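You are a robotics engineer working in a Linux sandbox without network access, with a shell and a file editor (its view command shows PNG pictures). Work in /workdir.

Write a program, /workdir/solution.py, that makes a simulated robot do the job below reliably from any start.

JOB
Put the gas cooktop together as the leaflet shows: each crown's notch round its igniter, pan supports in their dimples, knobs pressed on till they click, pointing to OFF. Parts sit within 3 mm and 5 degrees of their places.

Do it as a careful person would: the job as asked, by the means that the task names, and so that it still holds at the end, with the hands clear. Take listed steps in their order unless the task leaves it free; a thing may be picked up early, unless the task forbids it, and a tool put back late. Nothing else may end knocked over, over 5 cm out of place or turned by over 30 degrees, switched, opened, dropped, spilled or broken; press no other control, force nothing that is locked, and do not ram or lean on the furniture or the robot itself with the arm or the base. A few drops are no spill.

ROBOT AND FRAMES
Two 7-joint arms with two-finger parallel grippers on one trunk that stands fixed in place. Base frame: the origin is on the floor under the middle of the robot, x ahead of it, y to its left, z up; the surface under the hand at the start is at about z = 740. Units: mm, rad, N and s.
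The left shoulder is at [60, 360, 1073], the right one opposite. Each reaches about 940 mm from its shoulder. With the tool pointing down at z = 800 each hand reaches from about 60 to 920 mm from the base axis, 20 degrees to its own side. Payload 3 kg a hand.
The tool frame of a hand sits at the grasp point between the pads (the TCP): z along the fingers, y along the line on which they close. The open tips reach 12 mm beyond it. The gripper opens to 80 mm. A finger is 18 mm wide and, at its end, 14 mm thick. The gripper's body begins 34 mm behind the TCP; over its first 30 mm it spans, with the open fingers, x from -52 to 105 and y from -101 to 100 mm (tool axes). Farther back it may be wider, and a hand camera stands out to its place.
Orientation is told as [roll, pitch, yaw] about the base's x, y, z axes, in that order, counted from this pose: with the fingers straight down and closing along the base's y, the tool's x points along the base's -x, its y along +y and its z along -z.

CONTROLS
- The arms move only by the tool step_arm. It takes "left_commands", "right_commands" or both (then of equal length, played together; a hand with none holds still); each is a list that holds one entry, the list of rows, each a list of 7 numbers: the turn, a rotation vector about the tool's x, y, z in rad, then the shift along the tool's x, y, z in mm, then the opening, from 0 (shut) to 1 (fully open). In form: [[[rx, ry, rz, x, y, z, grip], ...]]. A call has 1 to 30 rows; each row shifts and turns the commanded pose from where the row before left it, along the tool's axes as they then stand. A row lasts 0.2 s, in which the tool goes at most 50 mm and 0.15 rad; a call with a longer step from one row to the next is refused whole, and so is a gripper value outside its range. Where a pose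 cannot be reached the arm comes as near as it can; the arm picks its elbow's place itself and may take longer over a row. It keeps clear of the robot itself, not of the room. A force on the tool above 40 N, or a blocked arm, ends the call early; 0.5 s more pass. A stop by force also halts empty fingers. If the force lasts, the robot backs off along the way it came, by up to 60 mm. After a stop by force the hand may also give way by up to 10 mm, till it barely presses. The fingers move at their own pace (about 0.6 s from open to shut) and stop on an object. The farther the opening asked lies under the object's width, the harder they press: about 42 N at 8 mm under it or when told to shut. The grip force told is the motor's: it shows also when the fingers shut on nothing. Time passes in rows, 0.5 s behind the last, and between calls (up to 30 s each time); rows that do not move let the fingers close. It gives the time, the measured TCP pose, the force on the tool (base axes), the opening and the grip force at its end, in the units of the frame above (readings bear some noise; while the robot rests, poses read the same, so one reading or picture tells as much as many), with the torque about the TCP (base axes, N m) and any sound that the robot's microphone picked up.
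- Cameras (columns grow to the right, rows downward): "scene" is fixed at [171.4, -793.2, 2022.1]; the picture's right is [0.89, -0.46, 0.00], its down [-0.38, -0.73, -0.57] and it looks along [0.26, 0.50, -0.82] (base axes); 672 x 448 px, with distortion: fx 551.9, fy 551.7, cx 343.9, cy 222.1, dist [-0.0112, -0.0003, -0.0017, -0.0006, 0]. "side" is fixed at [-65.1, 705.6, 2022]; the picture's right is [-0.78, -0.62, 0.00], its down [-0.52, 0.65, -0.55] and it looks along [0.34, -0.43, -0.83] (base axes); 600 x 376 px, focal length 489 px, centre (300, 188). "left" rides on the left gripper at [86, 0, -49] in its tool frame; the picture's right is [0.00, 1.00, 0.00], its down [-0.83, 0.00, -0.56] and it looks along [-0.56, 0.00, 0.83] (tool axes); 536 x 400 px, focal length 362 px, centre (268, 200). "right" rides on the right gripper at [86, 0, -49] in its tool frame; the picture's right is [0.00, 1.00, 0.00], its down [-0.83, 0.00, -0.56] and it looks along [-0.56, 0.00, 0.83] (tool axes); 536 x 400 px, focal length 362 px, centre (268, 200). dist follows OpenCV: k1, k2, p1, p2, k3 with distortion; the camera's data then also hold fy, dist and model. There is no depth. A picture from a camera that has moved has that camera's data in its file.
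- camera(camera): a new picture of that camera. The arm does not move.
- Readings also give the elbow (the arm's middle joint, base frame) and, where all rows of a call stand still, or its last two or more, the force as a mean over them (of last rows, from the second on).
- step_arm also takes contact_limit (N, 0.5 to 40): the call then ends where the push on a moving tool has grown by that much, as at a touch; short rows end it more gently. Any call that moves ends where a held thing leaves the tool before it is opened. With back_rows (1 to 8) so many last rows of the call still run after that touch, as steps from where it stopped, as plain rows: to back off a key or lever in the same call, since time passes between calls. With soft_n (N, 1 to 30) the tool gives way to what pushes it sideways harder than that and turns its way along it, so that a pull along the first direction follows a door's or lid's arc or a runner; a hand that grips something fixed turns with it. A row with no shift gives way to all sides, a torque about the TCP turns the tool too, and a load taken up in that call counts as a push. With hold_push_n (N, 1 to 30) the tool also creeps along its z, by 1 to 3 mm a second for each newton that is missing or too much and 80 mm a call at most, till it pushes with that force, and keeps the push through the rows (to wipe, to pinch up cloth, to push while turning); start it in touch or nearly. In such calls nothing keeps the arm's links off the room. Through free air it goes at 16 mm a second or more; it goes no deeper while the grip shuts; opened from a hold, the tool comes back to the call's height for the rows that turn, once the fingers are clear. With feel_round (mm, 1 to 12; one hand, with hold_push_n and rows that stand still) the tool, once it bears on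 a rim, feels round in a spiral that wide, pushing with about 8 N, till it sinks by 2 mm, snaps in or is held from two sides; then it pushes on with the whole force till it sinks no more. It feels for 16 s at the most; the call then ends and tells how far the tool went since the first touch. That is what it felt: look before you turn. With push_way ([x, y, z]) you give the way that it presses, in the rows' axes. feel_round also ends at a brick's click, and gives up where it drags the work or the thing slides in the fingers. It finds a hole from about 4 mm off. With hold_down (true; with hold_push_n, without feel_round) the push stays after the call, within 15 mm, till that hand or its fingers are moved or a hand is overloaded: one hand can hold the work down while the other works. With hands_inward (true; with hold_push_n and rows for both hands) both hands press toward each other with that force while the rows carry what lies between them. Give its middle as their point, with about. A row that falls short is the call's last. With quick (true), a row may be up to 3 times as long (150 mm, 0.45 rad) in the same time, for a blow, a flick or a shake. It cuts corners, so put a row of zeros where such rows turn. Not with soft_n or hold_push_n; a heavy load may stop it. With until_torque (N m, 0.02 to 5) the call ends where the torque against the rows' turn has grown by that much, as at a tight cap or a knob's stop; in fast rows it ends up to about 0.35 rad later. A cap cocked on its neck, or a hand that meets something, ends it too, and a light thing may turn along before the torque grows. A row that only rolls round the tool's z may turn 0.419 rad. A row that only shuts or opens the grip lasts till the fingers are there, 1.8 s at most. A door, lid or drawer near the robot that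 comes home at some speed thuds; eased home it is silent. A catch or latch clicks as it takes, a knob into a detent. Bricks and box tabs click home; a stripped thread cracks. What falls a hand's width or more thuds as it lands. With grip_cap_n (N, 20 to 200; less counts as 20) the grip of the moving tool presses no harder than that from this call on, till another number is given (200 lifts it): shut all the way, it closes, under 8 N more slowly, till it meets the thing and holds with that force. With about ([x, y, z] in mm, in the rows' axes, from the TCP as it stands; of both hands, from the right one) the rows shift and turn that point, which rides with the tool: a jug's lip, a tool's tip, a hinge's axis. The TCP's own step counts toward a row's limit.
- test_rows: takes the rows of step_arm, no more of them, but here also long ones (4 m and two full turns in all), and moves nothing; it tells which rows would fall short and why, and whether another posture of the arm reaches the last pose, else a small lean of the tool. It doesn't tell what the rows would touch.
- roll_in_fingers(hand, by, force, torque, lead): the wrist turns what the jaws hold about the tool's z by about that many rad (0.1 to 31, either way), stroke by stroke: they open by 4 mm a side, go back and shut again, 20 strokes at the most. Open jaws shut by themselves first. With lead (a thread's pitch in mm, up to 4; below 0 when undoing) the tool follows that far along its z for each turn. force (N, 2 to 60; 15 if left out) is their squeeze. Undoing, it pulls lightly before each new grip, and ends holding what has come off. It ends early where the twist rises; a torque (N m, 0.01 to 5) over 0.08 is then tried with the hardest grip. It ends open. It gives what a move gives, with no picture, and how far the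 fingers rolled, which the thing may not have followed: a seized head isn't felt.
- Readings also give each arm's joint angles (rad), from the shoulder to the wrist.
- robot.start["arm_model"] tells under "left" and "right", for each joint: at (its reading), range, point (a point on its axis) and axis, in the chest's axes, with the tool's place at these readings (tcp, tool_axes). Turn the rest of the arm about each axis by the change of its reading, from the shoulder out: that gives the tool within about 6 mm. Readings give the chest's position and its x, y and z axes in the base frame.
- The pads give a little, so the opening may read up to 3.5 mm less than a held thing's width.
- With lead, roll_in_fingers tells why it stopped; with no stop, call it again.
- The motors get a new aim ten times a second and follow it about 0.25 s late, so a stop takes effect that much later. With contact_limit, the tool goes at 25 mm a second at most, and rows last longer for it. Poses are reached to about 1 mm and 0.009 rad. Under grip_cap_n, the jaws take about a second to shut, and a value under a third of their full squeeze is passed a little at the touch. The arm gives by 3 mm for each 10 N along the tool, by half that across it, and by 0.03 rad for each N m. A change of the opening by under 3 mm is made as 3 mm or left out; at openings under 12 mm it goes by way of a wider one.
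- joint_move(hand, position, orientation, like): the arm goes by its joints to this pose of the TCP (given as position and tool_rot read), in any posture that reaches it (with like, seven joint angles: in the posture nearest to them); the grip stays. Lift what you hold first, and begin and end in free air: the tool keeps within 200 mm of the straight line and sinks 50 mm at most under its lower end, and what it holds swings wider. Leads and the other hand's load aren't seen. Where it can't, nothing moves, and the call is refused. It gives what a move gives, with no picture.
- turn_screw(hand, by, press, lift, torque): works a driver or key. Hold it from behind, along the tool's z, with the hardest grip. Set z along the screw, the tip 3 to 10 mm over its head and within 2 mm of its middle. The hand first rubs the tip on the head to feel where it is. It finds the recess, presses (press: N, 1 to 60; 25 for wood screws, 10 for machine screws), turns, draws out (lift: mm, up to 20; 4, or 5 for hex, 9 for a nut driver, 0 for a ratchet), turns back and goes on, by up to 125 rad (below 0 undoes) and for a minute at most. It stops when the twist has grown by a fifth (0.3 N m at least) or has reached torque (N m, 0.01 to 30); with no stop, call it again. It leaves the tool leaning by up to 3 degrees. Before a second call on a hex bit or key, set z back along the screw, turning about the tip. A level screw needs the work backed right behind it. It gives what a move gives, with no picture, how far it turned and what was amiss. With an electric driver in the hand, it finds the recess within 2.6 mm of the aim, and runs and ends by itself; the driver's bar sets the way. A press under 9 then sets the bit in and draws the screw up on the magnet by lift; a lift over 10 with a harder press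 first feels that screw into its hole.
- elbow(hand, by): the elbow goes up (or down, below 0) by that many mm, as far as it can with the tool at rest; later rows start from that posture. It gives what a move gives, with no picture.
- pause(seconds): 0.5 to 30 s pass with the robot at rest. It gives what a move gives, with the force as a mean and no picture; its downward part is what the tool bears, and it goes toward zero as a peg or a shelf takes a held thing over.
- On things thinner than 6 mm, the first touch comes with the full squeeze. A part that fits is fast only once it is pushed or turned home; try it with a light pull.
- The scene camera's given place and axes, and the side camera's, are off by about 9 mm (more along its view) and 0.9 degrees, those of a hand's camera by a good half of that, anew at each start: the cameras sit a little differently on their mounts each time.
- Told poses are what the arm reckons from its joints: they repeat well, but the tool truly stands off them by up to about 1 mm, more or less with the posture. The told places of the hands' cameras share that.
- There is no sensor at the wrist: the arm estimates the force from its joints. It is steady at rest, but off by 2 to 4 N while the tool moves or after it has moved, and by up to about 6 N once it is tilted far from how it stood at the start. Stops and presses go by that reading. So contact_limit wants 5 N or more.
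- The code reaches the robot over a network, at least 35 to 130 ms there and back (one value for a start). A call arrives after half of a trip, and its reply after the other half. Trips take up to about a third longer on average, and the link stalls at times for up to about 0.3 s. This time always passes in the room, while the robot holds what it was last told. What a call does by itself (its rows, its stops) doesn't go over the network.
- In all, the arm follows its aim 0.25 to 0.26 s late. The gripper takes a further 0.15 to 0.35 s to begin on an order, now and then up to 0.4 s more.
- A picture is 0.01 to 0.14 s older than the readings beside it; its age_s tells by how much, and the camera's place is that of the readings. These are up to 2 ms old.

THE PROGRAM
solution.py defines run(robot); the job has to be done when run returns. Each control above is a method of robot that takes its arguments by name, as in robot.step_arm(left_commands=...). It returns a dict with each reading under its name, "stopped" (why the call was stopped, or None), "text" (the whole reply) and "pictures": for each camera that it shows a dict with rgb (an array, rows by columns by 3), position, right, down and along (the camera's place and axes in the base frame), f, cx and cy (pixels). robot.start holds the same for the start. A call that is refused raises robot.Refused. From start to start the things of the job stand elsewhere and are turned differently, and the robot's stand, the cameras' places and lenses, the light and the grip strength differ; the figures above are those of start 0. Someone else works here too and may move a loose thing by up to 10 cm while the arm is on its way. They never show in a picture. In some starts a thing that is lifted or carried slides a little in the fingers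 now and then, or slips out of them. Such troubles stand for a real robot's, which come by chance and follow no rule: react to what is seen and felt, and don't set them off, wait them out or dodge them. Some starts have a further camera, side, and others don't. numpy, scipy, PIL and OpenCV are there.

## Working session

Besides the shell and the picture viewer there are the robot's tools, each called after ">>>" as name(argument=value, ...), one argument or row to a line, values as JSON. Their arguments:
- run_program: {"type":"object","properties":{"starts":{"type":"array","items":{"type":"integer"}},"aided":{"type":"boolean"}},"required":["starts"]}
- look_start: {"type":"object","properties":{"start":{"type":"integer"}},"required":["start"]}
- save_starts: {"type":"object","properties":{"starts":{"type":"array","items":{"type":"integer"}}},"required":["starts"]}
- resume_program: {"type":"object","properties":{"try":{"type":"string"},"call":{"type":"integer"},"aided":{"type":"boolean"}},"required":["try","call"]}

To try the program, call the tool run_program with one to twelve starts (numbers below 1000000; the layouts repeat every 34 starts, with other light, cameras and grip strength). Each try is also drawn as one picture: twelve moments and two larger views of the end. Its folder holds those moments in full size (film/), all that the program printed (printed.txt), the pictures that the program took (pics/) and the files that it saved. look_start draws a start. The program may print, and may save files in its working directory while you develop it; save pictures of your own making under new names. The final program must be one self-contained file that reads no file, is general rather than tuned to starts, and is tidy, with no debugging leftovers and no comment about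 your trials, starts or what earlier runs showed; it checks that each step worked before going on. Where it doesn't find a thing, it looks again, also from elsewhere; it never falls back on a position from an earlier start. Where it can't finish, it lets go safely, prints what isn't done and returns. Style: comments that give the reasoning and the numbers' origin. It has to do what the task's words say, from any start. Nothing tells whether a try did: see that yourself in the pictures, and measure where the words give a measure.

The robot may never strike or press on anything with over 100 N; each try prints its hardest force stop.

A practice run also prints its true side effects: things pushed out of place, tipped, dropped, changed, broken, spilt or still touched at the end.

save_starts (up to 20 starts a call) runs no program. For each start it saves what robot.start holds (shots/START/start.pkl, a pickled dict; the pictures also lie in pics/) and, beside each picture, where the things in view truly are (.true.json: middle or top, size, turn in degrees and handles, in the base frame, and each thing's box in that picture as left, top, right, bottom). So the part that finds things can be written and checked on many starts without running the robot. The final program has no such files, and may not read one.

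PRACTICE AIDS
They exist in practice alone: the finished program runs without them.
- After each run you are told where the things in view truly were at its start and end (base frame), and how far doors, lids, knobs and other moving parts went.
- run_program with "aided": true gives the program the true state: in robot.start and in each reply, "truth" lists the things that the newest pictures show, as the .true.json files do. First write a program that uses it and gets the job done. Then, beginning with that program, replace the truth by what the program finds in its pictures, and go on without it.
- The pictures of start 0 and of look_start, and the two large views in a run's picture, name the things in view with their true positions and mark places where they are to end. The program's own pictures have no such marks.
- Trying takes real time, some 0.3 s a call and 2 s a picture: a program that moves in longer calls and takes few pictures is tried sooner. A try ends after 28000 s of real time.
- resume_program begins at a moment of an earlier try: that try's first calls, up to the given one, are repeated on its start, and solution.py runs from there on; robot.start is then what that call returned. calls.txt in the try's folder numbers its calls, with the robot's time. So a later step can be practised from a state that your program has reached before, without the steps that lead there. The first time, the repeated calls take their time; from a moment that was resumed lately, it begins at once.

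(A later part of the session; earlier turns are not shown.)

```bash
cd /workdir && sed -n 1,420p solution.py
```

```text
"""Assemble the gas cooktop in the leaflet's order: crowns, caps, pan supports, seals, knobs.

Everything is measured with the two hand cameras, by fitting the known shapes of the
things to the edges in the pictures.  The printed plate of the cooktop doubles as the
target on which each camera's mount is calibrated.  A part is looked at again just before
it is gripped, in the fingers just before it is set down, and once more on its seat.

A part that has been moved or has slipped is looked for anew.  One that can only be fetched
with a slanting hand is first set down on a free spot, and one that lies upside down is turned
over by passing it to the other hand.

Lengths are in mm and angles in rad.  The sizes of the things and of the hand were
measured in close-up pictures; heights of a thing count from its underside.
"""
from contextlib import suppress
from dataclasses import dataclass, field, replace
from functools import cached_property, lru_cache
from itertools import islice, product

import cv2
import numpy as np
from scipy.ndimage import gaussian_filter1d, map_coordinates, maximum_filter
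from scipy.spatial.transform import Rotation

UP = np.array([0.0, 0.0, 1.0])
TABLE_Z = 740.0
PLATE_Z = TABLE_Z + 50.0        # the steel plate lies on a slab of worktop


# ---------------------------------------------------------------------------- poses

def turn(vector):
    return Rotation.from_rotvec(vector).as_matrix()


def wrap(angle, period=2 * np.pi):
    return (angle + period / 2) % period - period / 2


def unit(vector):
    return vector / np.linalg.norm(vector)


def heading(angle):
    return np.array([np.cos(angle), np.sin(angle), 0.0])


@dataclass
class Pose:
    """Where a frame stands: its origin, and its axes as columns."""
    p: np.ndarray
    R: np.ndarray

    @staticmethod
    def level(x, y, z, yaw=0.0):
        return Pose(np.array([x, y, z], float), turn(yaw * UP))

    def __call__(self, points):
        return np.asarray(points, float) @ self.R.T + self.p

    def __mul__(self, inner):
        return Pose(self(inner.p), self.R @ inner.R)

    def inverse(self):
        return Pose(-self.p @ self.R, self.R.T)

    def shifted(self, shift):
        return Pose(self.p + shift, self.R)

    def moved(self, step, frame):
        """Shifted by step[:3] along the frame's axes and turned by step[3:] about them."""
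        return frame * Pose(np.asarray(step[:3], float), turn(step[3:])) * frame.inverse() * self

    @property
    def yaw(self):
        return np.arctan2(self.R[1, 0], self.R[0, 0])

    @property
    def tilt(self):
        return np.arccos(np.clip(self.R[2, 2], -1, 1))


# ---------------------------------------------------------------------------- shapes

# How a piece's outline shows: the mix of R, G and B that rises on the way out of it.
# Grey metal may be lighter or darker than what is behind it, so any change counts there.
DARK, LIGHT, BRASS, RED, PAPER, ANY = range(6)
EDGE_MIX = np.array([[1 / 3, 1 / 3, 1 / 3], [-1 / 3, -1 / 3, -1 / 3], [-0.3, 0, 1], [-1, 1, 0],
                     [1, 0, -1], [0, 0, 0]])


@dataclass
class Piece:
    """A convex piece of a thing.

    Solid pieces (face 0) merge into one silhouette.  The others are flat marks, which show
    from above (face 1) or from below (face -1).
    """
    points: np.ndarray
    edge: int
    face: int = 0


def lathe(profile, at=(0, 0), sides=48):
    """Points of a body of revolution with these (radius, height) rims."""
    angles = np.arange(sides) * 2 * np.pi / sides
    return np.array([[at[0] + r * np.cos(a), at[1] + r * np.sin(a), z]
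                     for r, z in profile for a in angles])


def box(xs, ys, zs):
    return np.array(list(product(xs, ys, zs)), float)


def bar(*spans):
    """Corners of a box whose edges are bevelled by 1 mm."""
    return np.vstack([box(*[np.add(span, (0, 0) if axis == face else (1, -1))
                            for axis, span in enumerate(spans)]) for face in range(3)])


def quarters(points):
    return [points @ turn(k * np.pi / 2 * UP).T for k in range(4)]


# The cooktop's frame lies on the plate in the middle of the small burner, with x away from
# the robot and y toward the large burner.  The igniters stand on the -x side of their cups
# and the OFF dots on the +x side of their spindles.
BURNERS = {"large": (0.0, 195.0), "small": (0.0, 0.0)}
DISC_RADIUS = {"large": 50.8, "small": 41.8}
SPINDLES = [(55.0, -143.0), (-55.0, -143.0)]
SPINDLE_HEIGHT = 24.4
CUP_HEIGHT = 12.0
FOOT_SPAN = 86.0                # dimples, and the supports' feet, lie this far out in x and y
SLAB = ((-163.0, 163.0), (-208.0, 318.0), (-50.0, -1.0))
# The slab is fixed to the table, which stands in a corner of the room with a carton at its back.
TABLE = ((-220.0, 630.0), (-595.0, 705.0))
CARTON = ((390.0, 630.0), (370.0, 650.0), (-50.0, 52.0))
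WALLS = (670.0, 770.0)
FLAME = np.array([[8.2, 0, 0], [-3, 5, 0], [-8.2, 2.5, 0], [-8.2, -2.5, 0], [-3, -5, 0]])

DISCS = [Piece(lathe([(DISC_RADIUS[size], 0)], at), DARK, 1) for size, at in BURNERS.items()]
COOKTOP = DISCS + [Piece(box((-144.6, 144.6), (-189.6, 299.6), (0,)), ANY, 1)]
for spindle in SPINDLES:
    COOKTOP += [Piece(lathe([(2.9, 0)], np.add(spindle, (25, 0)), 16), DARK, 1),
                Piece(FLAME + (spindle[0], spindle[1] - 28, 0), DARK, 1),
                Piece(lathe([(3, 0), (3, SPINDLE_HEIGHT - 1.2), (1.9, SPINDLE_HEIGHT)], spindle, 16),
                      BRASS)]

# The leaflet is an A3 board that leans back on a prop; its frame lies in the middle of its
# lower edge, with x toward the prop.
LEAFLET_TOP = np.array([152.0, 0.0, 264.0])
LEAFLET_BASE = ((0.0, 197.0), (-212.0, 212.0), (0.0, 3.0))
LEAFLET_PROP = ((140.0, 197.0), (-140.0, 140.0), (0.0, 200.0))
LEAFLET = [Piece(np.array([k * LEAFLET_TOP + (0, y, 0) for k in (0, 1) for y in (-210, 210)]), PAPER)]


@dataclass(eq=False)
class Kind:
    """A kind of loose part.  A crown's notch and a knob's pointer lie on its +x side."""
    name: str
    family: str
    radius: float
    height: float
    top_radius: float
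    rim_height: float           # of the middle of the side that the pads bear on
    grip_width: float
    grip_height: float          # of the TCP over the underside, with the tool upright
    seat_height: float          # of the underside over the plate, when the part is home
    shape: list
    mark: np.ndarray = None     # three sides of the notch or the pointer, on the top

    @property
    def middle(self):
        return self.rim_height * UP

    @cached_property
    def corners(self):
        return np.vstack([piece.points for piece in self.shape])

    def resting(self, axes, point):
        """The pose with these axes whose middle is over the point, and its lowest corner level with it."""
        return Pose(point - axes @ self.middle * (1, 1, 0) - (self.corners @ axes[2]).min() * UP, axes)

    @property
    def marked_shape(self):
        if self.mark is None:
            return self.shape
        return self.shape + [Piece(self.mark, LIGHT if self.family == "knob" else ANY, 1)]


def crown(size, radius, notch_radius, notch_angle):
    # A ring on a neck that goes into the cup; the cap's spigot goes into the recess on top.
    top = radius - 1
    notch = [r * heading(side * notch_angle) + 22 * UP
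             for r, side in ((top, 1), (notch_radius, 1), (notch_radius, -1), (top, -1))]
    return Kind(size + " crown", "crown", radius, 22.0, top, 15.0, 2 * radius - 1, 20.5, 3.0,
                [Piece(lathe([(radius, 8.5), (radius, 21), (top, 22)]), ANY),
                 Piece(lathe([(14, 0), (14, 8.5)]), ANY),
                 Piece(lathe([(16.2, 22)]), ANY, 1),
                 Piece(lathe([(9, 17)]), ANY, 1),
                 Piece(lathe([(12.6, 0)]), ANY, -1),
                 Piece(lathe([(8.8, 0)]), ANY, -1)], np.array(notch))


def cap(size, radius):
    # A slightly domed disc on a spigot.
    return Kind(size + " cap", "cap", radius, 10.0, radius, 7.5, 2 * radius - 1, 15.5, 20.0,
                [Piece(lathe([(radius, 5), (radius, 10), (radius - 3, 11)]), DARK),
                 Piece(lathe([(14, 0), (14, 5)]), DARK)])


CROWNS = {"large": crown("large", 35.0, 26.0, 0.24), "small": crown("small", 26.0, 19.6, 0.32)}
CAPS = {"large": cap("large", 36.0), "small": cap("small", 27.0)}
# A rubber ring whose top has a bevelled edge and whose hole is countersunk underneath.
SEAL = Kind("spindle seal", "seal", 11.9, 9.0, 11.4, 4.5, 22.0, 14.0, 0.0,
            [Piece(lathe([(11.9, 0.2), (11.9, 8), (10.9, 9)]), RED),
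             Piece(lathe([(3.4, 9)], sides=24), DARK, 1),
             Piece(lathe([(3.4, 1.2)], sides=24), DARK, -1)])
KNOB = Kind("knob", "knob", 19.0, 26.0, 16.4, 14.0, 33.5, 23.0, 2.0,
            [Piece(lathe([(17, 4), (17, 24.8), (15.8, 26)]), DARK),
             Piece(lathe([(18.9, 0), (18.9, 3.2), (17, 4.5)]), DARK)],
            np.array([[15.6, 1.8, 26.5], [2, 1.8, 26.5], [2, -1.8, 26.5], [15.6, -1.8, 26.5]]))
# A square frame on four feet; from the middle of each side a post carries a bar that points
# inward and bears the pan.
SUPPORT = Kind("pan support", "support", 128.0, 44.0, 86.0, 39.0, 4.7, 46.5, 0.0,
               [Piece(points, DARK) for one in (bar((83, 89), (-89, 89), (14.6, 22)),
                                                bar((28.4, 87), (-2.5, 2.5), (34.4, 44)),
                                                bar((83.5, 88.5), (-2.5, 2.5), (19, 44)),
                                                lathe([(3, 0), (4.4, 1.5), (4.4, 15.5)], (86, 86), 12))
                for points in quarters(one)])
ROUND_KINDS = [*CROWNS.values(), *CAPS.values(), SEAL, KNOB]


# ---------------------------------------------------------------------------- pictures

# The hand camera's nominal place in the tool frame; it looks 34 degrees off the fingers.
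CAMERA_TILT = np.arctan2(0.5628, 0.8266)
CAMERA_IN_TOOL = Pose(np.array([85.7, 0.0, -49.2]),
                      turn([0, -CAMERA_TILT, 0]) @ turn(np.pi / 2 * UP))


def finger_pieces(opening):
    """Corners of both fingers in the tool frame: the pad, and the shank that slants outward."""
    inner = opening / 2
    pad = box((-9.5, 9.5), (inner - 1, inner + 15), (-5.5, 12.5))
    shank = np.vstack([box((-10, 10), (inner + 8, inner + 15), (-5,)),
                       box((-12, 12), (inner + 14, inner + 27), (-20, -36))])
    return [points * (1, side, 1) for points in (pad, shank) for side in (1, -1)]


def sample(image, pixels):
    return np.stack([map_coordinates(layer, [pixels[..., 1], pixels[..., 0]], order=1, mode="nearest")
                     for layer in image.transpose(2, 0, 1)], axis=-1)


class View:
    """A picture of a hand camera, with the pose of the tool that it was taken from."""

    def __init__(self, picture, tcp, opening, mount):
        rgb = picture["rgb"].astype(np.float32)
        # The root brings out edges in the hand's shadow, and leaves those in mid-grey as they are.
        self.levels = 2 * np.sqrt(110 * (rgb + 6))
        # Logarithms make contrasts independent of the exposure.  Layers: brightness,
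        # red over green, blue over red.
        red, green, blue = np.log(cv2.GaussianBlur(rgb, (0, 0), 0.7) + 8).transpose(2, 0, 1)
        self.tones = np.dstack([(red + green + blue) / 3, red - green, blue - red])
        self.focal = picture["f"]
        self.centre = np.array([picture["cx"], picture["cy"]]) - 0.5
        # The camera's axes are told with more digits than the tool's.
        axes = np.column_stack([picture["right"], picture["down"], picture["along"]])
        self.tool = Pose(np.array(tcp, float),
                         Rotation.from_matrix(axes).as_matrix() @ CAMERA_IN_TOOL.R.T)
        self.opening = opening
        self.set_mount(mount)

    def set_mount(self, mount):
        """mount: the camera's shift and turn from its nominal place, in its own axes."""
        self.camera = self.tool * CAMERA_IN_TOOL * Pose(mount[:3], turn(mount[3:]))
        self.open = np.zeros(self.levels.shape[:2], np.uint8)
        self.open[3:-3, 3:-3] = 1
        for piece in finger_pieces(self.opening):
            self.cover(self.tool(piece), self.open, margin=4)

    def project(self, points):
        local = (points - self.camera.p) @ self.camera.R
        return self.centre + self.focal * local[..., :2] / np.maximum(local[..., 2:], 1.0)

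    def hull(self, points):
        return cv2.convexHull(np.clip(self.project(points), -5000, 5000).astype(np.float32))

    def cover(self, points, mask, margin=0):
        """Clear the mask where a convex body with these corners shows."""
        hull = np.round(self.hull(points)).astype(np.int32)
        cv2.fillConvexPoly(mask, hull, 0)
        if margin:
            cv2.polylines(mask, [hull], True, 0, 2 * margin)

    def open_except(self, bodies):
        mask = self.open.copy()
        for body in bodies:
            self.cover(body, mask, margin=2)
        return mask

    def shows(self, pixels, mask=None):
        mask = self.open if mask is None else mask
        column, row = np.round(pixels[..., 0]).astype(int), np.round(pixels[..., 1]).astype(int)
        return mask[np.clip(row, 0, mask.shape[0] - 1), np.clip(column, 0, mask.shape[1] - 1)] > 0

    def tones_at(self, points, mask=None):
        """The tones where these points show, NaN where they don't."""
        pixels = self.project(points)
        return np.where(self.shows(pixels, mask)[..., None], sample(self.tones, pixels), np.nan)

    def aim(self, z):
        """The point at this height that shows in the middle of the picture."""
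        along = self.camera.R[:, 2]
        return self.camera.p + along * (z - self.camera.p[2]) / along[2]

    def scale_at(self, point):
        """Millimetres per pixel."""
        return np.linalg.norm(point - self.camera.p) / self.focal


class Grid:
    """A raster over a level rectangle, onto which pictures are laid out as maps."""

    def __init__(self, xs, ys, cell):
        self.cell = cell
        self.x, self.y = np.meshgrid(np.arange(*xs, cell), np.arange(*ys, cell), indexing="ij")

    @staticmethod
    def around(point, reach, cell):
        return Grid((point[0] - reach, point[0] + reach), (point[1] - reach, point[1] + reach), cell)

    def lay_out(self, view, image, z, mask=None):
        """The image on the plane at height z, and where the view shows that plane."""
        pixels = view.project(np.dstack([self.x, self.y, np.full_like(self.x, z, float)]))
        pixels = np.clip(pixels, -9, 9999).astype(np.float32)
        laid = cv2.remap(image, pixels, None, cv2.INTER_LINEAR, borderMode=cv2.BORDER_REPLICATE)
        return laid, view.shows(pixels, mask)

    def peaks(self, score, least, apart, most):
        score = np.nan_to_num(score, nan=-np.inf)
        size = int(2 * apart / self.cell) + 1
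        rows, columns = np.nonzero((score == maximum_filter(score, size)) & (score > least))
        order = np.argsort(-score[rows, columns])[:most]
        return list(zip(rows[order], columns[order]))

    def point(self, cell, z):
        return np.array([self.x[cell], self.y[cell], z])

    def offsets(self, radius):
        """x and y of the cells of a square filter."""
        steps = np.arange(-np.ceil(radius / self.cell), np.ceil(radius / self.cell) + 1) * self.cell
        return np.meshgrid(steps, steps, indexing="ij")

    def ring(self, inner, outer):
        distance = np.hypot(*self.offsets(outer))
        return (distance >= inner) & (distance <= outer)


def mean_under(kernel, image, shown):
    """The weighted mean of the shown cells under the kernel; NaN where most of it isn't shown."""
    kernel = np.float32(kernel / np.abs(kernel).sum())
    total, share = (cv2.filter2D(np.float32(layer), -1, weights, borderType=cv2.BORDER_CONSTANT)
                    for layer, weights in ((image * shown, kernel), (shown, np.abs(kernel))))
    return np.where(share > 0.45, total / np.maximum(share, 0.45), np.nan)


# ---------------------------------------------------------------------------- fitting shapes

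def outline(view, shape, pose, mask):
    """Points about 3 pixels apart on a shape's outline: place, pixel, outward normal, edge."""
    corners = [pose(piece.points) for piece in shape]
    found = []
    for piece, points in zip(shape, corners):
        sight = points - view.camera.p
        if (sight @ view.camera.R[:, 2]).max() < 20 or piece.face * sight[0] @ pose.R[:, 2] > 0:
            continue
        ring = points[cv2.convexHull(view.project(points).astype(np.float32), returnPoints=False)[:, 0]]
        sides = np.roll(ring, -1, axis=0) - ring
        lengths = np.linalg.norm(sides, axis=1)
        ends = np.cumsum(lengths)
        step = max(3 * view.scale_at(ring.mean(axis=0)), ends[-1] / 200)
        along = np.linspace(0, ends[-1], max(int(ends[-1] / step), 10), endpoint=False) + 1e-3
        side = np.searchsorted(ends, along)
        direction = sides[side] / lengths[side, None]
        places = ring[side] + direction * (along - ends[side] + lengths[side])[:, None]
        pixels = view.project(places)
        tangent = view.project(places + 0.1 * direction) - pixels
        normals = tangent[:, ::-1] * (1, -1) / (np.linalg.norm(tangent, axis=1, keepdims=True) + 1e-9)
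        keep = view.shows(pixels + 2 * normals, mask) & view.shows(pixels - 2 * normals, mask)
        if not piece.face and keep.any():
            clear = np.ones_like(view.open)
            for other, other_points in zip(shape, corners):
                if not other.face and other is not piece:
                    view.cover(other_points, clear)
            keep &= view.shows(pixels + 1.5 * normals, clear)
        found.append(np.column_stack([places, pixels, normals, np.full(len(side), piece.edge)])[keep])
    found = np.vstack(found) if found else np.zeros((0, 8))
    return found[:, :3], found[:, 3:5], found[:, 5:7], found[:, 7].astype(int)


@dataclass
class Edges:
    """Edges found across an outline."""
    places: np.ndarray
    pull: np.ndarray            # pixels that the outline moves outward per mm of each axis
    gap: np.ndarray             # pixels from the outline out to the edge
    weight: np.ndarray          # 0 where no edge shows, 1 for a clear one

    def slopes(self, frame):
        """How the outline answers shifts along the frame's axes and turns about them."""
        return np.hstack([self.pull @ frame.R, np.cross(self.places - frame.p, self.pull) @ frame.R])


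def find_edges(view, shape, pose, reach, mask=None):
    """The strongest edge within reach (pixels) of each point of the shape's outline."""
    places, pixels, normals, edge = outline(view, shape, pose, mask)
    offsets = np.arange(-reach - 2, reach + 2.01, 0.5)
```

>>> run_program(
  starts=[330,331,332,333,334,335,336,337,338,339,340,341],
)

```text
start 330: the program ran to its end; ended at 614 s after 411 calls; force stops 0; side effects: none; picture: runs/048_start330/film.png
truly, at the start (base frame, mm): large burner crown middle [791.0, 347.0, 751.0], turned 2.0 degrees; large burner cap middle [686.0, 430.0, 746.0], turned -76.0 degrees; pan support middle [508.0, 524.0, 762.0], turned -105.0 degrees; spindle seal middle [805.0, -340.0, 744.0], turned -1.0 degrees; small burner crown middle [709.0, -299.0, 751.0], turned -92.0 degrees; small burner cap middle [729.0, -410.0, 746.0], turned 121.0 degrees; pan support middle [524.0, -411.0, 762.0], turned -27.0 degrees; spindle seal middle [810.0, -155.0, 744.0], turned 41.0 degrees; cooktop knob middle [839.0, -253.0, 753.0], turned -57.0 degrees; cooktop knob middle [894.0, -484.0, 753.0], turned -17.0 degrees
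truly, at the end (base frame, mm): large burner crown middle [605.0, 160.0, 804.0], turned -91.0 degrees; large burner cap middle [605.0, 160.0, 816.0], turned -113.0 degrees; pan support middle [605.0, 160.0, 812.0], turned 180.0 degrees; spindle seal middle [660.0, -178.0, 794.0], turned 99.0 degrees; small burner crown middle [605.0, -35.0, 804.0], turned -87.0 degrees; small burner cap middle [605.0, -35.0, 816.0], turned 111.0 degrees; pan support middle [605.0, -35.0, 812.0], turned 0.0 degrees; spindle seal middle [550.0, -178.0, 794.0], turned 101.0 degrees; cooktop knob middle [660.0, -178.0, 805.0], turned -90.0 degrees; cooktop knob middle [550.0, -178.0, 805.0], turned -91.0 degrees
large crown: the large crown has been moved
large crown: the left arm was stopped: stopped in row 5 (left hand): the held thing left the tool; the commanded pose is now the measured one
small cap: the right arm was stopped: stopped in row 10 (right hand): the held thing left the tool; the commanded pose is now the measured one
small cap: the small cap doesn't sit right
The cooktop is put together.

start 331: the program ran to its end; ended at 911 s after 390 calls; force stops 0; side effects: none; picture: runs/048_start331/film.png
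truly, at the start (base frame, mm): large burner crown middle [549.0, 447.0, 751.0], turned -168.0 degrees; large burner cap middle [771.0, 507.0, 746.0], turned -136.0 degrees; pan support middle [361.0, 451.0, 762.0], turned -75.0 degrees; spindle seal middle [827.0, -152.0, 744.0], turned 32.0 degrees; small burner crown middle [899.0, -228.0, 751.0], turned 38.0 degrees; small burner cap middle [576.0, -393.0, 746.0], turned 173.0 degrees; pan support middle [363.0, -384.0, 762.0], turned 73.0 degrees; spindle seal middle [733.0, -451.0, 744.0], turned -87.0 degrees; cooktop knob middle [637.0, -254.0, 753.0], turned -33.0 degrees; cooktop knob middle [646.0, -132.0, 753.0], turned 115.0 degrees; leaflet middle [797.0, 143.0, 873.0], turned -91.0 degrees
truly, at the end (base frame, mm): large burner crown middle [455.0, 210.0, 804.0], turned -90.0 degrees; large burner cap middle [455.0, 210.0, 816.0], turned -156.0 degrees; pan support middle [456.0, 210.0, 812.0], turned -90.0 degrees; small burner crown middle [998.0, -215.0, 751.0], turned 36.0 degrees; small burner cap middle [576.0, -393.0, 746.0], turned 173.0 degrees; pan support middle [363.0, -384.0, 762.0], turned 73.0 degrees; spindle seal middle [510.0, -128.0, 794.0], turned -48.0 degrees; cooktop knob middle [510.0, -128.0, 805.0], turned -91.0 degrees; cooktop knob middle [400.0, -128.0, 805.0], turned -91.0 degrees
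small crown: the small crown has been moved
small crown: no hand can get at the small crown
small crown: no hand can get at the small crown
small crown: no hand can get at the small crown
small crown: no hand can get at the small crown
small crown: no hand can get at the small crown
small crown: no hand can get at the small crown
small crown: no hand can get at the small crown
small crown: no hand can get at the small crown
small crown: no hand can get at the small crown
small crown: no hand can get at the small crown
small crown: no hand can get at the small crown
small crown: no hand can get at the small crown
small crown: no hand can get at the small crown
small crown: no hand can get at the small crown
near knob: the knob has been moved
near knob: the knob has been moved
Not done: small crown, small cap, pan support over the small burner

start 332: the program ran to its end; ended at 631 s after 426 calls; force stops 0; side effects: none; picture: runs/048_start332/film.png
truly, at the start (base frame, mm): large burner crown middle [624.0, 432.0, 751.0], turned -23.0 degrees; large burner cap middle [747.0, 580.0, 746.0], turned 80.0 degrees; pan support middle [436.0, 540.0, 762.0], turned -22.0 degrees; spindle seal middle [688.0, -114.0, 744.0], turned -125.0 degrees; small burner crown middle [597.0, -232.0, 751.0], turned 178.0 degrees; small burner cap middle [597.0, -314.0, 746.0], turned 26.0 degrees; pan support middle [413.0, -353.0, 762.0], turned -113.0 degrees; spindle seal middle [845.0, -109.0, 744.0], turned -85.0 degrees; cooktop knob middle [859.0, -256.0, 753.0], turned -16.0 degrees; cooktop knob middle [773.0, -369.0, 753.0], turned 90.0 degrees; leaflet middle [826.0, 165.0, 873.0], turned -92.0 degrees
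truly, at the end (base frame, mm): large burner crown middle [505.0, 261.0, 804.0], turned -92.0 degrees; large burner cap middle [505.0, 260.0, 816.0], turned 39.0 degrees; pan support middle [505.0, 260.0, 812.0], turned -90.0 degrees; small burner crown middle [505.0, 65.0, 804.0], turned -90.0 degrees; small burner cap middle [504.0, 65.0, 816.0], turned 6.0 degrees; pan support middle [504.0, 66.0, 812.0], turned 180.0 degrees; spindle seal middle [450.0, -78.0, 794.0], turned -86.0 degrees; cooktop knob middle [450.0, -78.0, 805.0], turned -91.0 degrees; cooktop knob middle [560.0, -78.0, 805.0], turned -89.0 degrees
small cap: the right arm was stopped: stopped in row 10 (right hand): the held thing left the tool; the commanded pose is now the measured one
small cap: the small cap doesn't go in
near knob: the knob doesn't sit right
The cooktop is put together.

start 333: the program ran to its end; ended at 476 s after 323 calls; force stops 0; side effects: none; picture: runs/048_start333/film.png
truly, at the start (base frame, mm): large burner crown middle [535.0, 289.0, 751.0], turned -121.0 degrees; large burner cap middle [668.0, 415.0, 746.0], turned -178.0 degrees; pan support middle [370.0, 429.0, 762.0], turned 5.0 degrees; spindle seal middle [714.0, -454.0, 744.0], turned 127.0 degrees; small burner crown middle [691.0, -253.0, 751.0], turned 88.0 degrees; small burner cap middle [693.0, -572.0, 746.0], turned 139.0 degrees; pan support middle [447.0, -545.0, 762.0], turned 84.0 degrees; spindle seal middle [652.0, -126.0, 744.0], turned 51.0 degrees; cooktop knob middle [730.0, -327.0, 753.0], turned 86.0 degrees; cooktop knob middle [506.0, -401.0, 753.0], turned -157.0 degrees; leaflet middle [809.0, 22.0, 873.0], turned -93.0 degrees
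truly, at the end (base frame, mm): large burner crown middle [456.0, 110.0, 804.0], turned -89.0 degrees; large burner cap middle [455.0, 110.0, 816.0], turned 139.0 degrees; pan support middle [455.0, -85.0, 812.0], turned 0.0 degrees; spindle seal middle [510.0, -228.0, 794.0], turned -134.0 degrees; small burner crown middle [455.0, -85.0, 804.0], turned -90.0 degrees; small burner cap middle [455.0, -86.0, 816.0], turned -161.0 degrees; pan support middle [455.0, 109.0, 812.0], turned -90.0 degrees; spindle seal middle [400.0, -228.0, 794.0], turned 112.0 degrees; cooktop knob middle [400.0, -228.0, 805.0], turned -91.0 degrees; cooktop knob middle [510.0, -228.0, 805.0], turned -87.0 degrees
The cooktop is put together.

start 334: the program ran to its end; ended at 657 s after 422 calls; force stops 1, the hardest at 49 N; side effects: none; picture: runs/048_start334/film.png
truly, at the start (base frame, mm): large burner crown middle [557.0, 397.0, 751.0], turned 163.0 degrees; large burner cap middle [669.0, 551.0, 746.0], turned 159.0 degrees; pan support middle [388.0, 513.0, 762.0], turned -7.0 degrees; spindle seal middle [617.0, -242.0, 744.0], turned 74.0 degrees; small burner crown middle [522.0, -227.0, 751.0], turned -93.0 degrees; small burner cap middle [746.0, -273.0, 746.0], turned -134.0 degrees; pan support middle [421.0, -411.0, 762.0], turned -94.0 degrees; spindle seal middle [635.0, -315.0, 744.0], turned 138.0 degrees; cooktop knob middle [873.0, -303.0, 753.0], turned -32.0 degrees; cooktop knob middle [590.0, -437.0, 753.0], turned 89.0 degrees; leaflet middle [725.0, 103.0, 873.0], turned -90.0 degrees
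truly, at the end (base frame, mm): large burner crown middle [455.0, 210.0, 804.0], turned -90.0 degrees; large burner cap middle [455.0, 210.0, 816.0], turned 119.0 degrees; pan support middle [455.0, 210.0, 812.0], turned -90.0 degrees; spindle seal middle [400.0, -127.0, 794.0], turned 52.0 degrees; small burner crown middle [455.0, 15.0, 804.0], turned -90.0 degrees; small burner cap middle [455.0, 16.0, 816.0], turned -94.0 degrees; pan support middle [455.0, 15.0, 812.0], turned -90.0 degrees; spindle seal middle [510.0, -127.0, 794.0], turned -143.0 degrees; cooktop knob middle [400.0, -128.0, 805.0], turned -90.0 degrees; cooktop knob middle [510.0, -128.0, 805.0], turned -90.0 degrees
large cap: the left arm was stopped: stopped in row 11 (left hand): the held thing left the tool; the commanded pose is now the measured one
large cap: the large cap has been moved
near knob: the right arm was stopped: stopped in row 14 (right hand): the held thing left the tool; the commanded pose is now the measured one
The cooktop is put together.

start 335: the program ran to its end; ended at 523 s after 341 calls; force stops 0; side effects: none; picture: runs/048_start335/film.png
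truly, at the start (base frame, mm): large burner crown middle [724.0, 433.0, 751.0], turned -48.0 degrees; large burner cap middle [890.0, 578.0, 746.0], turned 117.0 degrees; pan support middle [510.0, 485.0, 762.0], turned 129.0 degrees; spindle seal middle [760.0, -222.0, 744.0], turned 57.0 degrees; small burner crown middle [842.0, -227.0, 751.0], turned -146.0 degrees; small burner cap middle [837.0, -388.0, 746.0], turned -36.0 degrees; pan support middle [527.0, -413.0, 762.0], turned 3.0 degrees; spindle seal middle [930.0, -216.0, 744.0], turned -71.0 degrees; cooktop knob middle [843.0, -302.0, 753.0], turned 10.0 degrees; cooktop knob middle [676.0, -286.0, 753.0], turned 135.0 degrees; leaflet middle [931.0, 140.0, 873.0], turned -75.0 degrees
truly, at the end (base frame, mm): large burner crown middle [605.0, 210.0, 804.0], turned -90.0 degrees; large burner cap middle [605.0, 210.0, 816.0], turned -59.0 degrees; pan support middle [605.0, 210.0, 812.0], turned 90.0 degrees; spindle seal middle [660.0, -128.0, 794.0], turned 57.0 degrees; small burner crown middle [605.0, 16.0, 804.0], turned -90.0 degrees; small burner cap middle [605.0, 15.0, 816.0], turned 5.0 degrees; pan support middle [605.0, 15.0, 812.0], turned 90.0 degrees; spindle seal middle [550.0, -127.0, 794.0], turned 49.0 degrees; cooktop knob middle [550.0, -128.0, 805.0], turned -90.0 degrees; cooktop knob middle [660.0, -128.0, 805.0], turned -89.0 degrees
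small cap: the small cap has been moved
The cooktop is put together.

start 336: the program ran to its end; ended at 560 s after 358 calls; force stops 0; side effects: none; picture: runs/048_start336/film.png
truly, at the start (base frame, mm): large burner crown middle [713.0, 375.0, 751.0], turned 165.0 degrees; large burner cap middle [561.0, 443.0, 746.0], turned 20.0 degrees; pan support middle [354.0, 539.0, 762.0], turned -15.0 degrees; spindle seal middle [473.0, -254.0, 744.0], turned -43.0 degrees; small burner crown middle [632.0, -470.0, 751.0], turned -82.0 degrees; small burner cap middle [823.0, -323.0, 746.0], turned -65.0 degrees; pan support middle [464.0, -404.0, 762.0], turned -167.0 degrees; spindle seal middle [641.0, -196.0, 744.0], turned -8.0 degrees; cooktop knob middle [570.0, -226.0, 753.0], turned 178.0 degrees; cooktop knob middle [663.0, -281.0, 753.0], turned 103.0 degrees; leaflet middle [739.0, 49.0, 873.0], turned -94.0 degrees
truly, at the end (base frame, mm): large burner crown middle [456.0, 210.0, 804.0], turned -90.0 degrees; large burner cap middle [455.0, 210.0, 816.0], turned 40.0 degrees; pan support middle [455.0, 210.0, 812.0], turned -90.0 degrees; spindle seal middle [510.0, -128.0, 794.0], turned -31.0 degrees; small burner crown middle [456.0, 15.0, 804.0], turned -90.0 degrees; small burner cap middle [455.0, 15.0, 816.0], turned -25.0 degrees; pan support middle [456.0, 15.0, 812.0], turned 180.0 degrees; spindle seal middle [400.0, -128.0, 794.0], turned -67.0 degrees; cooktop knob middle [400.0, -128.0, 805.0], turned -89.0 degrees; cooktop knob middle [510.0, -128.0, 805.0], turned -90.0 degrees
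far seal: the spindle seal has been moved
The cooktop is put together.

start 337: the program ran to its end; ended at 717 s after 525 calls; force stops 0; side effects: none; picture: runs/048_start337/film.png
truly, at the start (base frame, mm): large burner crown middle [562.0, 381.0, 751.0], turned -63.0 degrees; large burner cap middle [539.0, 580.0, 746.0], turned -21.0 degrees; pan support middle [376.0, 483.0, 762.0], turned -96.0 degrees; spindle seal middle [732.0, -224.0, 744.0], turned -44.0 degrees; small burner crown middle [626.0, -251.0, 751.0], turned -156.0 degrees; small burner cap middle [528.0, -433.0, 746.0], turned 80.0 degrees; pan support middle [361.0, -361.0, 762.0], turned -100.0 degrees; spindle seal middle [759.0, -377.0, 744.0], turned -76.0 degrees; cooktop knob middle [734.0, -457.0, 753.0], turned 129.0 degrees; cooktop knob middle [513.0, -317.0, 753.0], turned -47.0 degrees; leaflet middle [783.0, 105.0, 873.0], turned -78.0 degrees
truly, at the end (base frame, mm): large burner crown middle [455.0, 211.0, 804.0], turned -91.0 degrees; large burner cap middle [455.0, 211.0, 816.0], turned -60.0 degrees; pan support middle [455.0, 210.0, 812.0], turned -90.0 degrees; spindle seal middle [510.0, -128.0, 794.0], turned -43.0 degrees; small burner crown middle [456.0, 15.0, 804.0], turned -92.0 degrees; small burner cap middle [455.0, 14.0, 816.0], turned 140.0 degrees; pan support middle [323.0, -410.0, 762.0], turned -101.0 degrees; spindle seal middle [400.0, -128.0, 794.0], turned -57.0 degrees; cooktop knob middle [510.0, -128.0, 805.0], turned -90.0 degrees; cooktop knob middle [400.0, -128.0, 805.0], turned -90.0 degrees
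small cap: the small cap doesn't go in
pan support over the small burner: the pan support has been moved
pan support over the small burner: the left arm finds no free way
pan support over the small burner: the left arm finds no free way
pan support over the small burner: the pan support has been moved
pan support over the small burner: the pan support has been moved
pan support over the small burner: the pan support has been moved
pan support over the small burner: the left arm was stopped: it fell short
pan support over the small burner: the pan support has been moved
pan support over the small burner: the pan support has been moved
pan support over the small burner: the pan support has been moved
pan support over the small burner: the pan support has been moved
pan support over the small burner: the pan support has been moved
pan support over the small burner: the pan support has been moved
pan support over the small burner: the pan support has been moved
pan support over the small burner: the pan support has been moved
Not done: pan support over the small burner

start 338: the program ran to its end; ended at 447 s after 302 calls; force stops 0; side effects: none; picture: runs/048_start338/film.png
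truly, at the start (base frame, mm): large burner crown middle [740.0, 441.0, 751.0], turned -62.0 degrees; large burner cap middle [692.0, 554.0, 746.0], turned -65.0 degrees; pan support middle [458.0, 571.0, 762.0], turned 121.0 degrees; spindle seal middle [635.0, -260.0, 744.0], turned -19.0 degrees; small burner crown middle [584.0, -190.0, 751.0], turned 149.0 degrees; small burner cap middle [786.0, -224.0, 746.0], turned 88.0 degrees; pan support middle [424.0, -292.0, 762.0], turned -96.0 degrees; spindle seal middle [563.0, -404.0, 744.0], turned 93.0 degrees; cooktop knob middle [718.0, -445.0, 753.0], turned 25.0 degrees; cooktop knob middle [626.0, -317.0, 753.0], turned -79.0 degrees; leaflet middle [802.0, 138.0, 873.0], turned -100.0 degrees
truly, at the end (base frame, mm): large burner crown middle [506.0, 260.0, 804.0], turned -90.0 degrees; large burner cap middle [506.0, 259.0, 816.0], turned -105.0 degrees; pan support middle [505.0, 260.0, 812.0], turned 90.0 degrees; spindle seal middle [450.0, -78.0, 794.0], turned -19.0 degrees; small burner crown middle [506.0, 66.0, 804.0], turned -90.0 degrees; small burner cap middle [505.0, 65.0, 816.0], turned 70.0 degrees; pan support middle [505.0, 64.0, 812.0], turned -90.0 degrees; cooktop knob middle [450.0, -78.0, 805.0], turned -90.0 degrees; cooktop knob middle [560.0, -78.0, 805.0], turned -90.0 degrees
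small cap: the small cap has been moved
The cooktop is put together.

start 339: the program ran to its end; ended at 538 s after 359 calls; force stops 0; side effects: none; picture: runs/048_start339/film.png
truly, at the start (base frame, mm): large burner crown middle [586.0, 374.0, 751.0], turned -40.0 degrees; large burner cap middle [512.0, 512.0, 746.0], turned 88.0 degrees; pan support middle [310.0, 467.0, 762.0], turned -151.0 degrees; spindle seal middle [631.0, -540.0, 744.0], turned 25.0 degrees; small burner crown middle [611.0, -403.0, 751.0], turned -55.0 degrees; small burner cap middle [689.0, -325.0, 746.0], turned -89.0 degrees; pan support middle [434.0, -476.0, 762.0], turned -63.0 degrees; spindle seal middle [614.0, -318.0, 744.0], turned 86.0 degrees; cooktop knob middle [859.0, -258.0, 753.0], turned 55.0 degrees; cooktop knob middle [714.0, -471.0, 753.0], turned 107.0 degrees; leaflet middle [694.0, -29.0, 873.0], turned -94.0 degrees
truly, at the end (base frame, mm): large burner crown middle [405.0, 160.0, 804.0], turned -90.0 degrees; large burner cap middle [405.0, 160.0, 816.0], turned 28.0 degrees; pan support middle [405.0, -35.0, 812.0], turned 180.0 degrees; spindle seal middle [350.0, -178.0, 794.0], turned 97.0 degrees; small burner crown middle [406.0, -35.0, 804.0], turned -91.0 degrees; small burner cap middle [405.0, -35.0, 816.0], turned -109.0 degrees; pan support middle [405.0, 160.0, 812.0], turned 0.0 degrees; spindle seal middle [460.0, -178.0, 794.0], turned 87.0 degrees; cooktop knob middle [350.0, -178.0, 805.0], turned -90.0 degrees; cooktop knob middle [460.0, -178.0, 805.0], turned -91.0 degrees
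far seal: the right arm was stopped: stopped in row 16 (right hand): the held thing left the tool; the commanded pose is now the measured one
far knob: the knob doesn't sit right
The cooktop is put together.

start 340: the program ran to its end; ended at 502 s after 341 calls; force stops 0; side effects: none; picture: runs/048_start340/film.png
truly, at the start (base frame, mm): large burner crown middle [682.0, 377.0, 751.0], turned -13.0 degrees; large burner cap middle [721.0, 531.0, 746.0], turned -128.0 degrees; pan support middle [441.0, 423.0, 762.0], turned 33.0 degrees; spindle seal middle [779.0, -446.0, 744.0], turned -48.0 degrees; small burner crown middle [629.0, -277.0, 751.0], turned -55.0 degrees; small burner cap middle [772.0, -344.0, 746.0], turned 82.0 degrees; pan support middle [393.0, -358.0, 762.0], turned 177.0 degrees; spindle seal middle [472.0, -496.0, 744.0], turned -109.0 degrees; cooktop knob middle [938.0, -387.0, 753.0], turned 33.0 degrees; cooktop knob middle [611.0, -393.0, 753.0], turned -161.0 degrees
truly, at the end (base frame, mm): large burner crown middle [505.0, 160.0, 804.0], turned -89.0 degrees; large burner cap middle [506.0, 160.0, 816.0], turned -168.0 degrees; pan support middle [505.0, 160.0, 812.0], turned 90.0 degrees; spindle seal middle [450.0, -178.0, 794.0], turned 32.0 degrees; small burner crown middle [506.0, -35.0, 804.0], turned -92.0 degrees; small burner cap middle [506.0, -35.0, 816.0], turned 102.0 degrees; pan support middle [505.0, -35.0, 812.0], turned 180.0 degrees; cooktop knob middle [450.0, -178.0, 805.0], turned -90.0 degrees
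small crown: the small crown doesn't sit right
The cooktop is put together.

start 341: the program ran to its end; ended at 644 s after 430 calls; force stops 0; side effects: none; picture: runs/048_start341/film.png
truly, at the start (base frame, mm): large burner crown middle [647.0, 366.0, 751.0], turned 107.0 degrees; large burner cap middle [712.0, 493.0, 746.0], turned 80.0 degrees; pan support middle [490.0, 450.0, 762.0], turned -88.0 degrees; spindle seal middle [667.0, -519.0, 744.0], turned 164.0 degrees; small burner crown middle [707.0, -287.0, 751.0], turned -140.0 degrees; small burner cap middle [792.0, -351.0, 746.0], turned 173.0 degrees; pan support middle [442.0, -349.0, 762.0], turned 178.0 degrees; spindle seal middle [573.0, -300.0, 744.0], turned 50.0 degrees; cooktop knob middle [865.0, -341.0, 753.0], turned -7.0 degrees; cooktop knob middle [673.0, -375.0, 753.0], turned 4.0 degrees
truly, at the end (base frame, mm): large burner crown middle [555.0, 160.0, 804.0], turned -90.0 degrees; large burner cap middle [555.0, 160.0, 816.0], turned 40.0 degrees; pan support middle [555.0, 160.0, 812.0], turned -90.0 degrees; spindle seal middle [610.0, -178.0, 794.0], turned -96.0 degrees; small burner crown middle [556.0, -35.0, 804.0], turned -90.0 degrees; small burner cap middle [555.0, -35.0, 816.0], turned 133.0 degrees; pan support middle [555.0, -35.0, 812.0], turned -180.0 degrees; spindle seal middle [500.0, -178.0, 794.0], turned 50.0 degrees; cooktop knob middle [500.0, -178.0, 805.0], turned -90.0 degrees; cooktop knob middle [610.0, -178.0, 805.0], turned -90.0 degrees
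small cap: the small cap has been moved
far knob: the right arm was stopped: stopped in row 5 (right hand): the held thing left the tool; the commanded pose is now the measured one
near knob: the right arm was stopped: stopped in row 13 (right hand): the held thing left the tool; the commanded pose is now the measured one
near knob: the knob has been moved
The cooktop is put together.
```

```bash
cd /workdir && cat src/40_arm.py
```

```text
# ---------------------------------------------------------------------------- the arms

FULL_OPENING = 80.0
TOOL_DOWN = np.diag([-1.0, 1.0, -1.0])


class Setback(Exception):
    """A step didn't work; it may be tried again after a fresh look."""


class NoWay(Setback):
    """An arm can't get to where it is wanted; nothing has moved."""


def stance(point, yaw, lean=0.0, roll=0.0):
    """A pose of the tool as x, y, z, yaw, lean and roll.

    The camera looks toward the yaw, which is not wrapped since the wrist has end stops.
    A positive lean points the fingers the same way and brings the camera underneath.
    Without roll the jaws close on the level.
    """
    return np.array([*point, yaw, lean, roll], float)


def tool_pose(at):
    return Pose(at[:3], Rotation.from_euler("xyz", (at[5], -at[4], at[3])).as_matrix() @ TOOL_DOWN)


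def stance_of(tool, near_yaw):
    roll, pitch, yaw = Rotation.from_matrix(tool.R @ TOOL_DOWN).as_euler("xyz")
    return stance(tool.p, near_yaw + wrap(yaw - near_yaw), -pitch, roll)


def apart(one, other):
    """How far two stances are apart, with turns counted as arcs of 100 mm radius."""
    return np.linalg.norm((one - other) * (1, 1, 1, 100, 100, 100))


def raised(at, by):
    return at + stance(by * UP, 0)


def backed_off(at, by):
    return at - stance(by * tool_pose(at).R[:, 2], 0)


def between(path, pace, turning=0.14):
    """Stances along a path, at most pace (mm) and turning (rad) apart, without the first one."""
    for start, end in zip(path, path[1:]):
        leg = end - start
        # In a leaning hand, yaw and roll turn about nearly the same axis and may add up.
        angle = np.hypot(abs(leg[3]) + abs(leg[5]), leg[4])
        count = np.ceil(max(np.linalg.norm(leg[:3]) / pace, angle / turning, 1))
        yield from np.linspace(start, end, int(count) + 1)[1:]


class Arm:
    def __init__(self, robot, side):
        self.robot, self.side = robot, side
        self.outward = 1 if side == "left" else -1
        self.shoulder = np.add(robot.start["chest position"], robot.start["arm_model"][side]["point"][1])
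        self.mount = np.zeros(6)
        self.heard = ""
        self.refused = []               # stances that it has turned out not to reach
        self.read(robot.start)
        self.grip = self.opening        # the opening asked for
        self.load = None                # the part in the fingers
        self.hold = None                # its pose in the tool frame

    def read(self, reply):
        self.tool = Pose(np.array(reply[self.side + "_position"], float),
                         Rotation.from_euler("xyz", reply[self.side + "_tool_rot"]).as_matrix() @ TOOL_DOWN)
        # With the tool downward, the joints that turn about the vertical add up to its yaw;
        # the left arm's are mirrored.
        joints = reply[self.side + "_joint angles"]
        yaw = self.outward * (joints[6] - joints[0] - joints[2]) if self.tool.R[2, 2] < -0.5 else 0.0
        self.at = stance_of(self.tool, yaw)
        # Near the robot the first and third joints turn against each other, by up to 5.7 rad.
        self.wound = abs(joints[0] - joints[2]) > 2.4
        self.opening = reply[self.side + "_gripper_width"]
        self.elbow = np.array(reply[self.side + "_elbow"], float)
        self.heard += str(reply.get("heard", ""))

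    def commands(self, stances):
        rows, last = [], self.tool
        for at in stances:
            step = last.inverse() * tool_pose(at)
            rows.append([*Rotation.from_matrix(step.R).as_rotvec(), *step.p,
                         np.clip(self.grip / FULL_OPENING, 0, 1)])
            last = tool_pose(at)
        return {self.side + "_commands": [np.array(rows).tolist()]}

    def play(self, stances, **options):
        """One call through these stances; tells why it was stopped, if it was."""
        reply = self.robot.step_arm(**self.commands(stances), **options)
        self.read(reply)
        if "out of reach" in reply["text"] and not reply["stopped"] and apart(self.at, stances[-1]) > 4:
            self.refused.append(stances[-1])
            return "out of reach"
        return reply["stopped"]

    def stay(self, rows, **options):
        """One call whose rows stand still."""
        still = [0.0] * 6 + [min(self.grip / FULL_OPENING, 1.0)]
        reply = self.robot.step_arm(**{self.side + "_commands": [[still] * rows]}, **options)
        self.read(reply)
        return reply["stopped"]

    def move(self, *path, pace=45.0, **options):
        """Go through these stances in straight lines; still rows keep the corners sharp."""
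        stances = []
        for leg in zip((self.at, *path), path):
            if len(path) == 1 or apart(*leg) > 0.01:
                stances += [*between(leg, pace), leg[1]]
        for chunk in np.array_split(stances + [path[-1]], len(stances) // 30 + 1):
            # Rows are steps, so each call has to begin where the one before was to end.
            if np.linalg.norm(self.at[:3] - chunk[0][:3]) > pace + 4:
                return "it fell short"
            stopped = self.play(chunk, **options)
            if stopped:
                return stopped
        return "it fell short" if np.linalg.norm(self.at[:3] - path[-1][:3]) > 6 else None

    def go(self, *path, **options):
        stopped = self.move(*path, **options)
        if stopped:
            raise Setback(f"the {self.side} arm was stopped: {stopped}")

    def can_follow(self, path):
        """Whether the robot itself finds the path within reach and clear of its own body."""
        stances = list(between([self.at, *path], 400.0, 1.2))
        return "fall short" not in self.robot.test_rows(**self.commands(stances))["text"]

    def raise_elbow(self):
        """From move to move the elbow drifts aside, toward the wall and the joints' ends."""
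        aside = np.cross(heading(self.bearing(self.wrist(self.at).p)), self.elbow - self.shoulder)[2]
        if abs(aside) > 90 and self.tool.R[2, 2] < -0.5:
            self.read(self.robot.elbow(hand=self.side, by=abs(aside) / 2))

    def unwind(self):
        """Turn the shoulder's joints back to their middles; the hand has to be stretched ahead."""
        self.raise_elbow()
        self.read(self.robot.joint_move(hand=self.side, position=self.at[:3].tolist(), orientation=[0, 0, 0],
                                        like=[0, 0, 0, 2.0, 0, 1.15, 0]))

    def set_jaws(self, opening):
        self.grip = opening
        self.stay(2)

    def look(self):
        picture = self.robot.camera(camera=self.side)["pictures"][self.side]
        return View(picture, self.tool.p, self.opening, self.mount)

    def wrist(self, at):
        """The wrist's frame, with z back along the forearm and y along the hinge, inward.

        It lies 210 mm behind the TCP and 88 mm aside.  The elbow is taken to stand upright,
        327 mm from the shoulder and 393 mm from the wrist; the forearm aims 0.21 rad over it.
        """
        along = tool_pose(at).R[:, 2]
        behind = at[:3] - 210 * along
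        forearm = self.shoulder - behind
        for _ in range(2):
            hinge = unit(np.cross(along, forearm))
            wrist = behind + 88 * np.cross(hinge, along)
            back = self.shoulder - wrist
            reach = np.linalg.norm(back)
            rise = np.arccos(np.clip((reach ** 2 + 393 ** 2 - 327 ** 2) / (2 * 393 * reach), -1, 1)) + 0.21
            forearm = turn(rise * unit(np.cross(back, UP))) @ back / reach
        hinge = -self.outward * unit(np.cross(along, forearm))
        return Pose(wrist, np.column_stack([np.cross(hinge, forearm), hinge, forearm]))

    def bearing(self, point):
        return np.arctan2(point[1] - self.shoulder[1], point[0] - self.shoulder[0])

    def strain(self, at):
        """0 for an easy stance, 1 at the edge of what the arm should be asked for.

        The wrist can be 719 mm from the shoulder at most, and at 205 mm the arm folds onto itself.
        The last joint turns 164 degrees either way from a middle that lies 45 degrees inward.
        """
        reach = np.linalg.norm(self.wrist(at).p - self.shoulder)
        twist = abs(np.degrees(at[3] - self.middle_yaw(at)))
        return max((reach - 640) / 75, (280 - reach) / 60, (twist - 110) / 45, 0)

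    def has_refused(self, at):
        return any(apart(raised(at, other[2] - at[2]), other) < 40 for other in self.refused)

    def middle_yaw(self, point):
        return self.bearing(point) - np.radians(45) * self.outward

    def unwound(self, at):
        """The same pose, with the yaw counted from the middle of the wrist's range."""
        middle = self.middle_yaw(at)
        return stance(at[:3], middle + wrap(at[3] - middle), *at[4:])

    def drawn_in(self, at):
        """The stance moved toward the shoulder, if that is needed to reach it with ease."""
        inward = stance(-10 * heading(self.bearing(at)), 0)
        return min((at + k * inward for k in range(30)), key=lambda near: max(self.strain(near), 0.6))

    def outlook(self, aim, height, back, yaw):
        """The stance whose camera looks at the aim from this high, and from about this far back."""
        def from_back(back):
            aimed = stance((0, 0, 0), yaw, np.arctan2(back, height) - CAMERA_TILT)
            camera = aim + height * UP - back * heading(yaw)
            return aimed + stance(camera - tool_pose(aimed)(CAMERA_IN_TOOL.p), 0)

        stances = [from_back(back + more) for more in sorted(range(-100, 300, 10), key=abs)]
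        return min(stances, key=lambda at: max(self.strain(at), 0.7))
```

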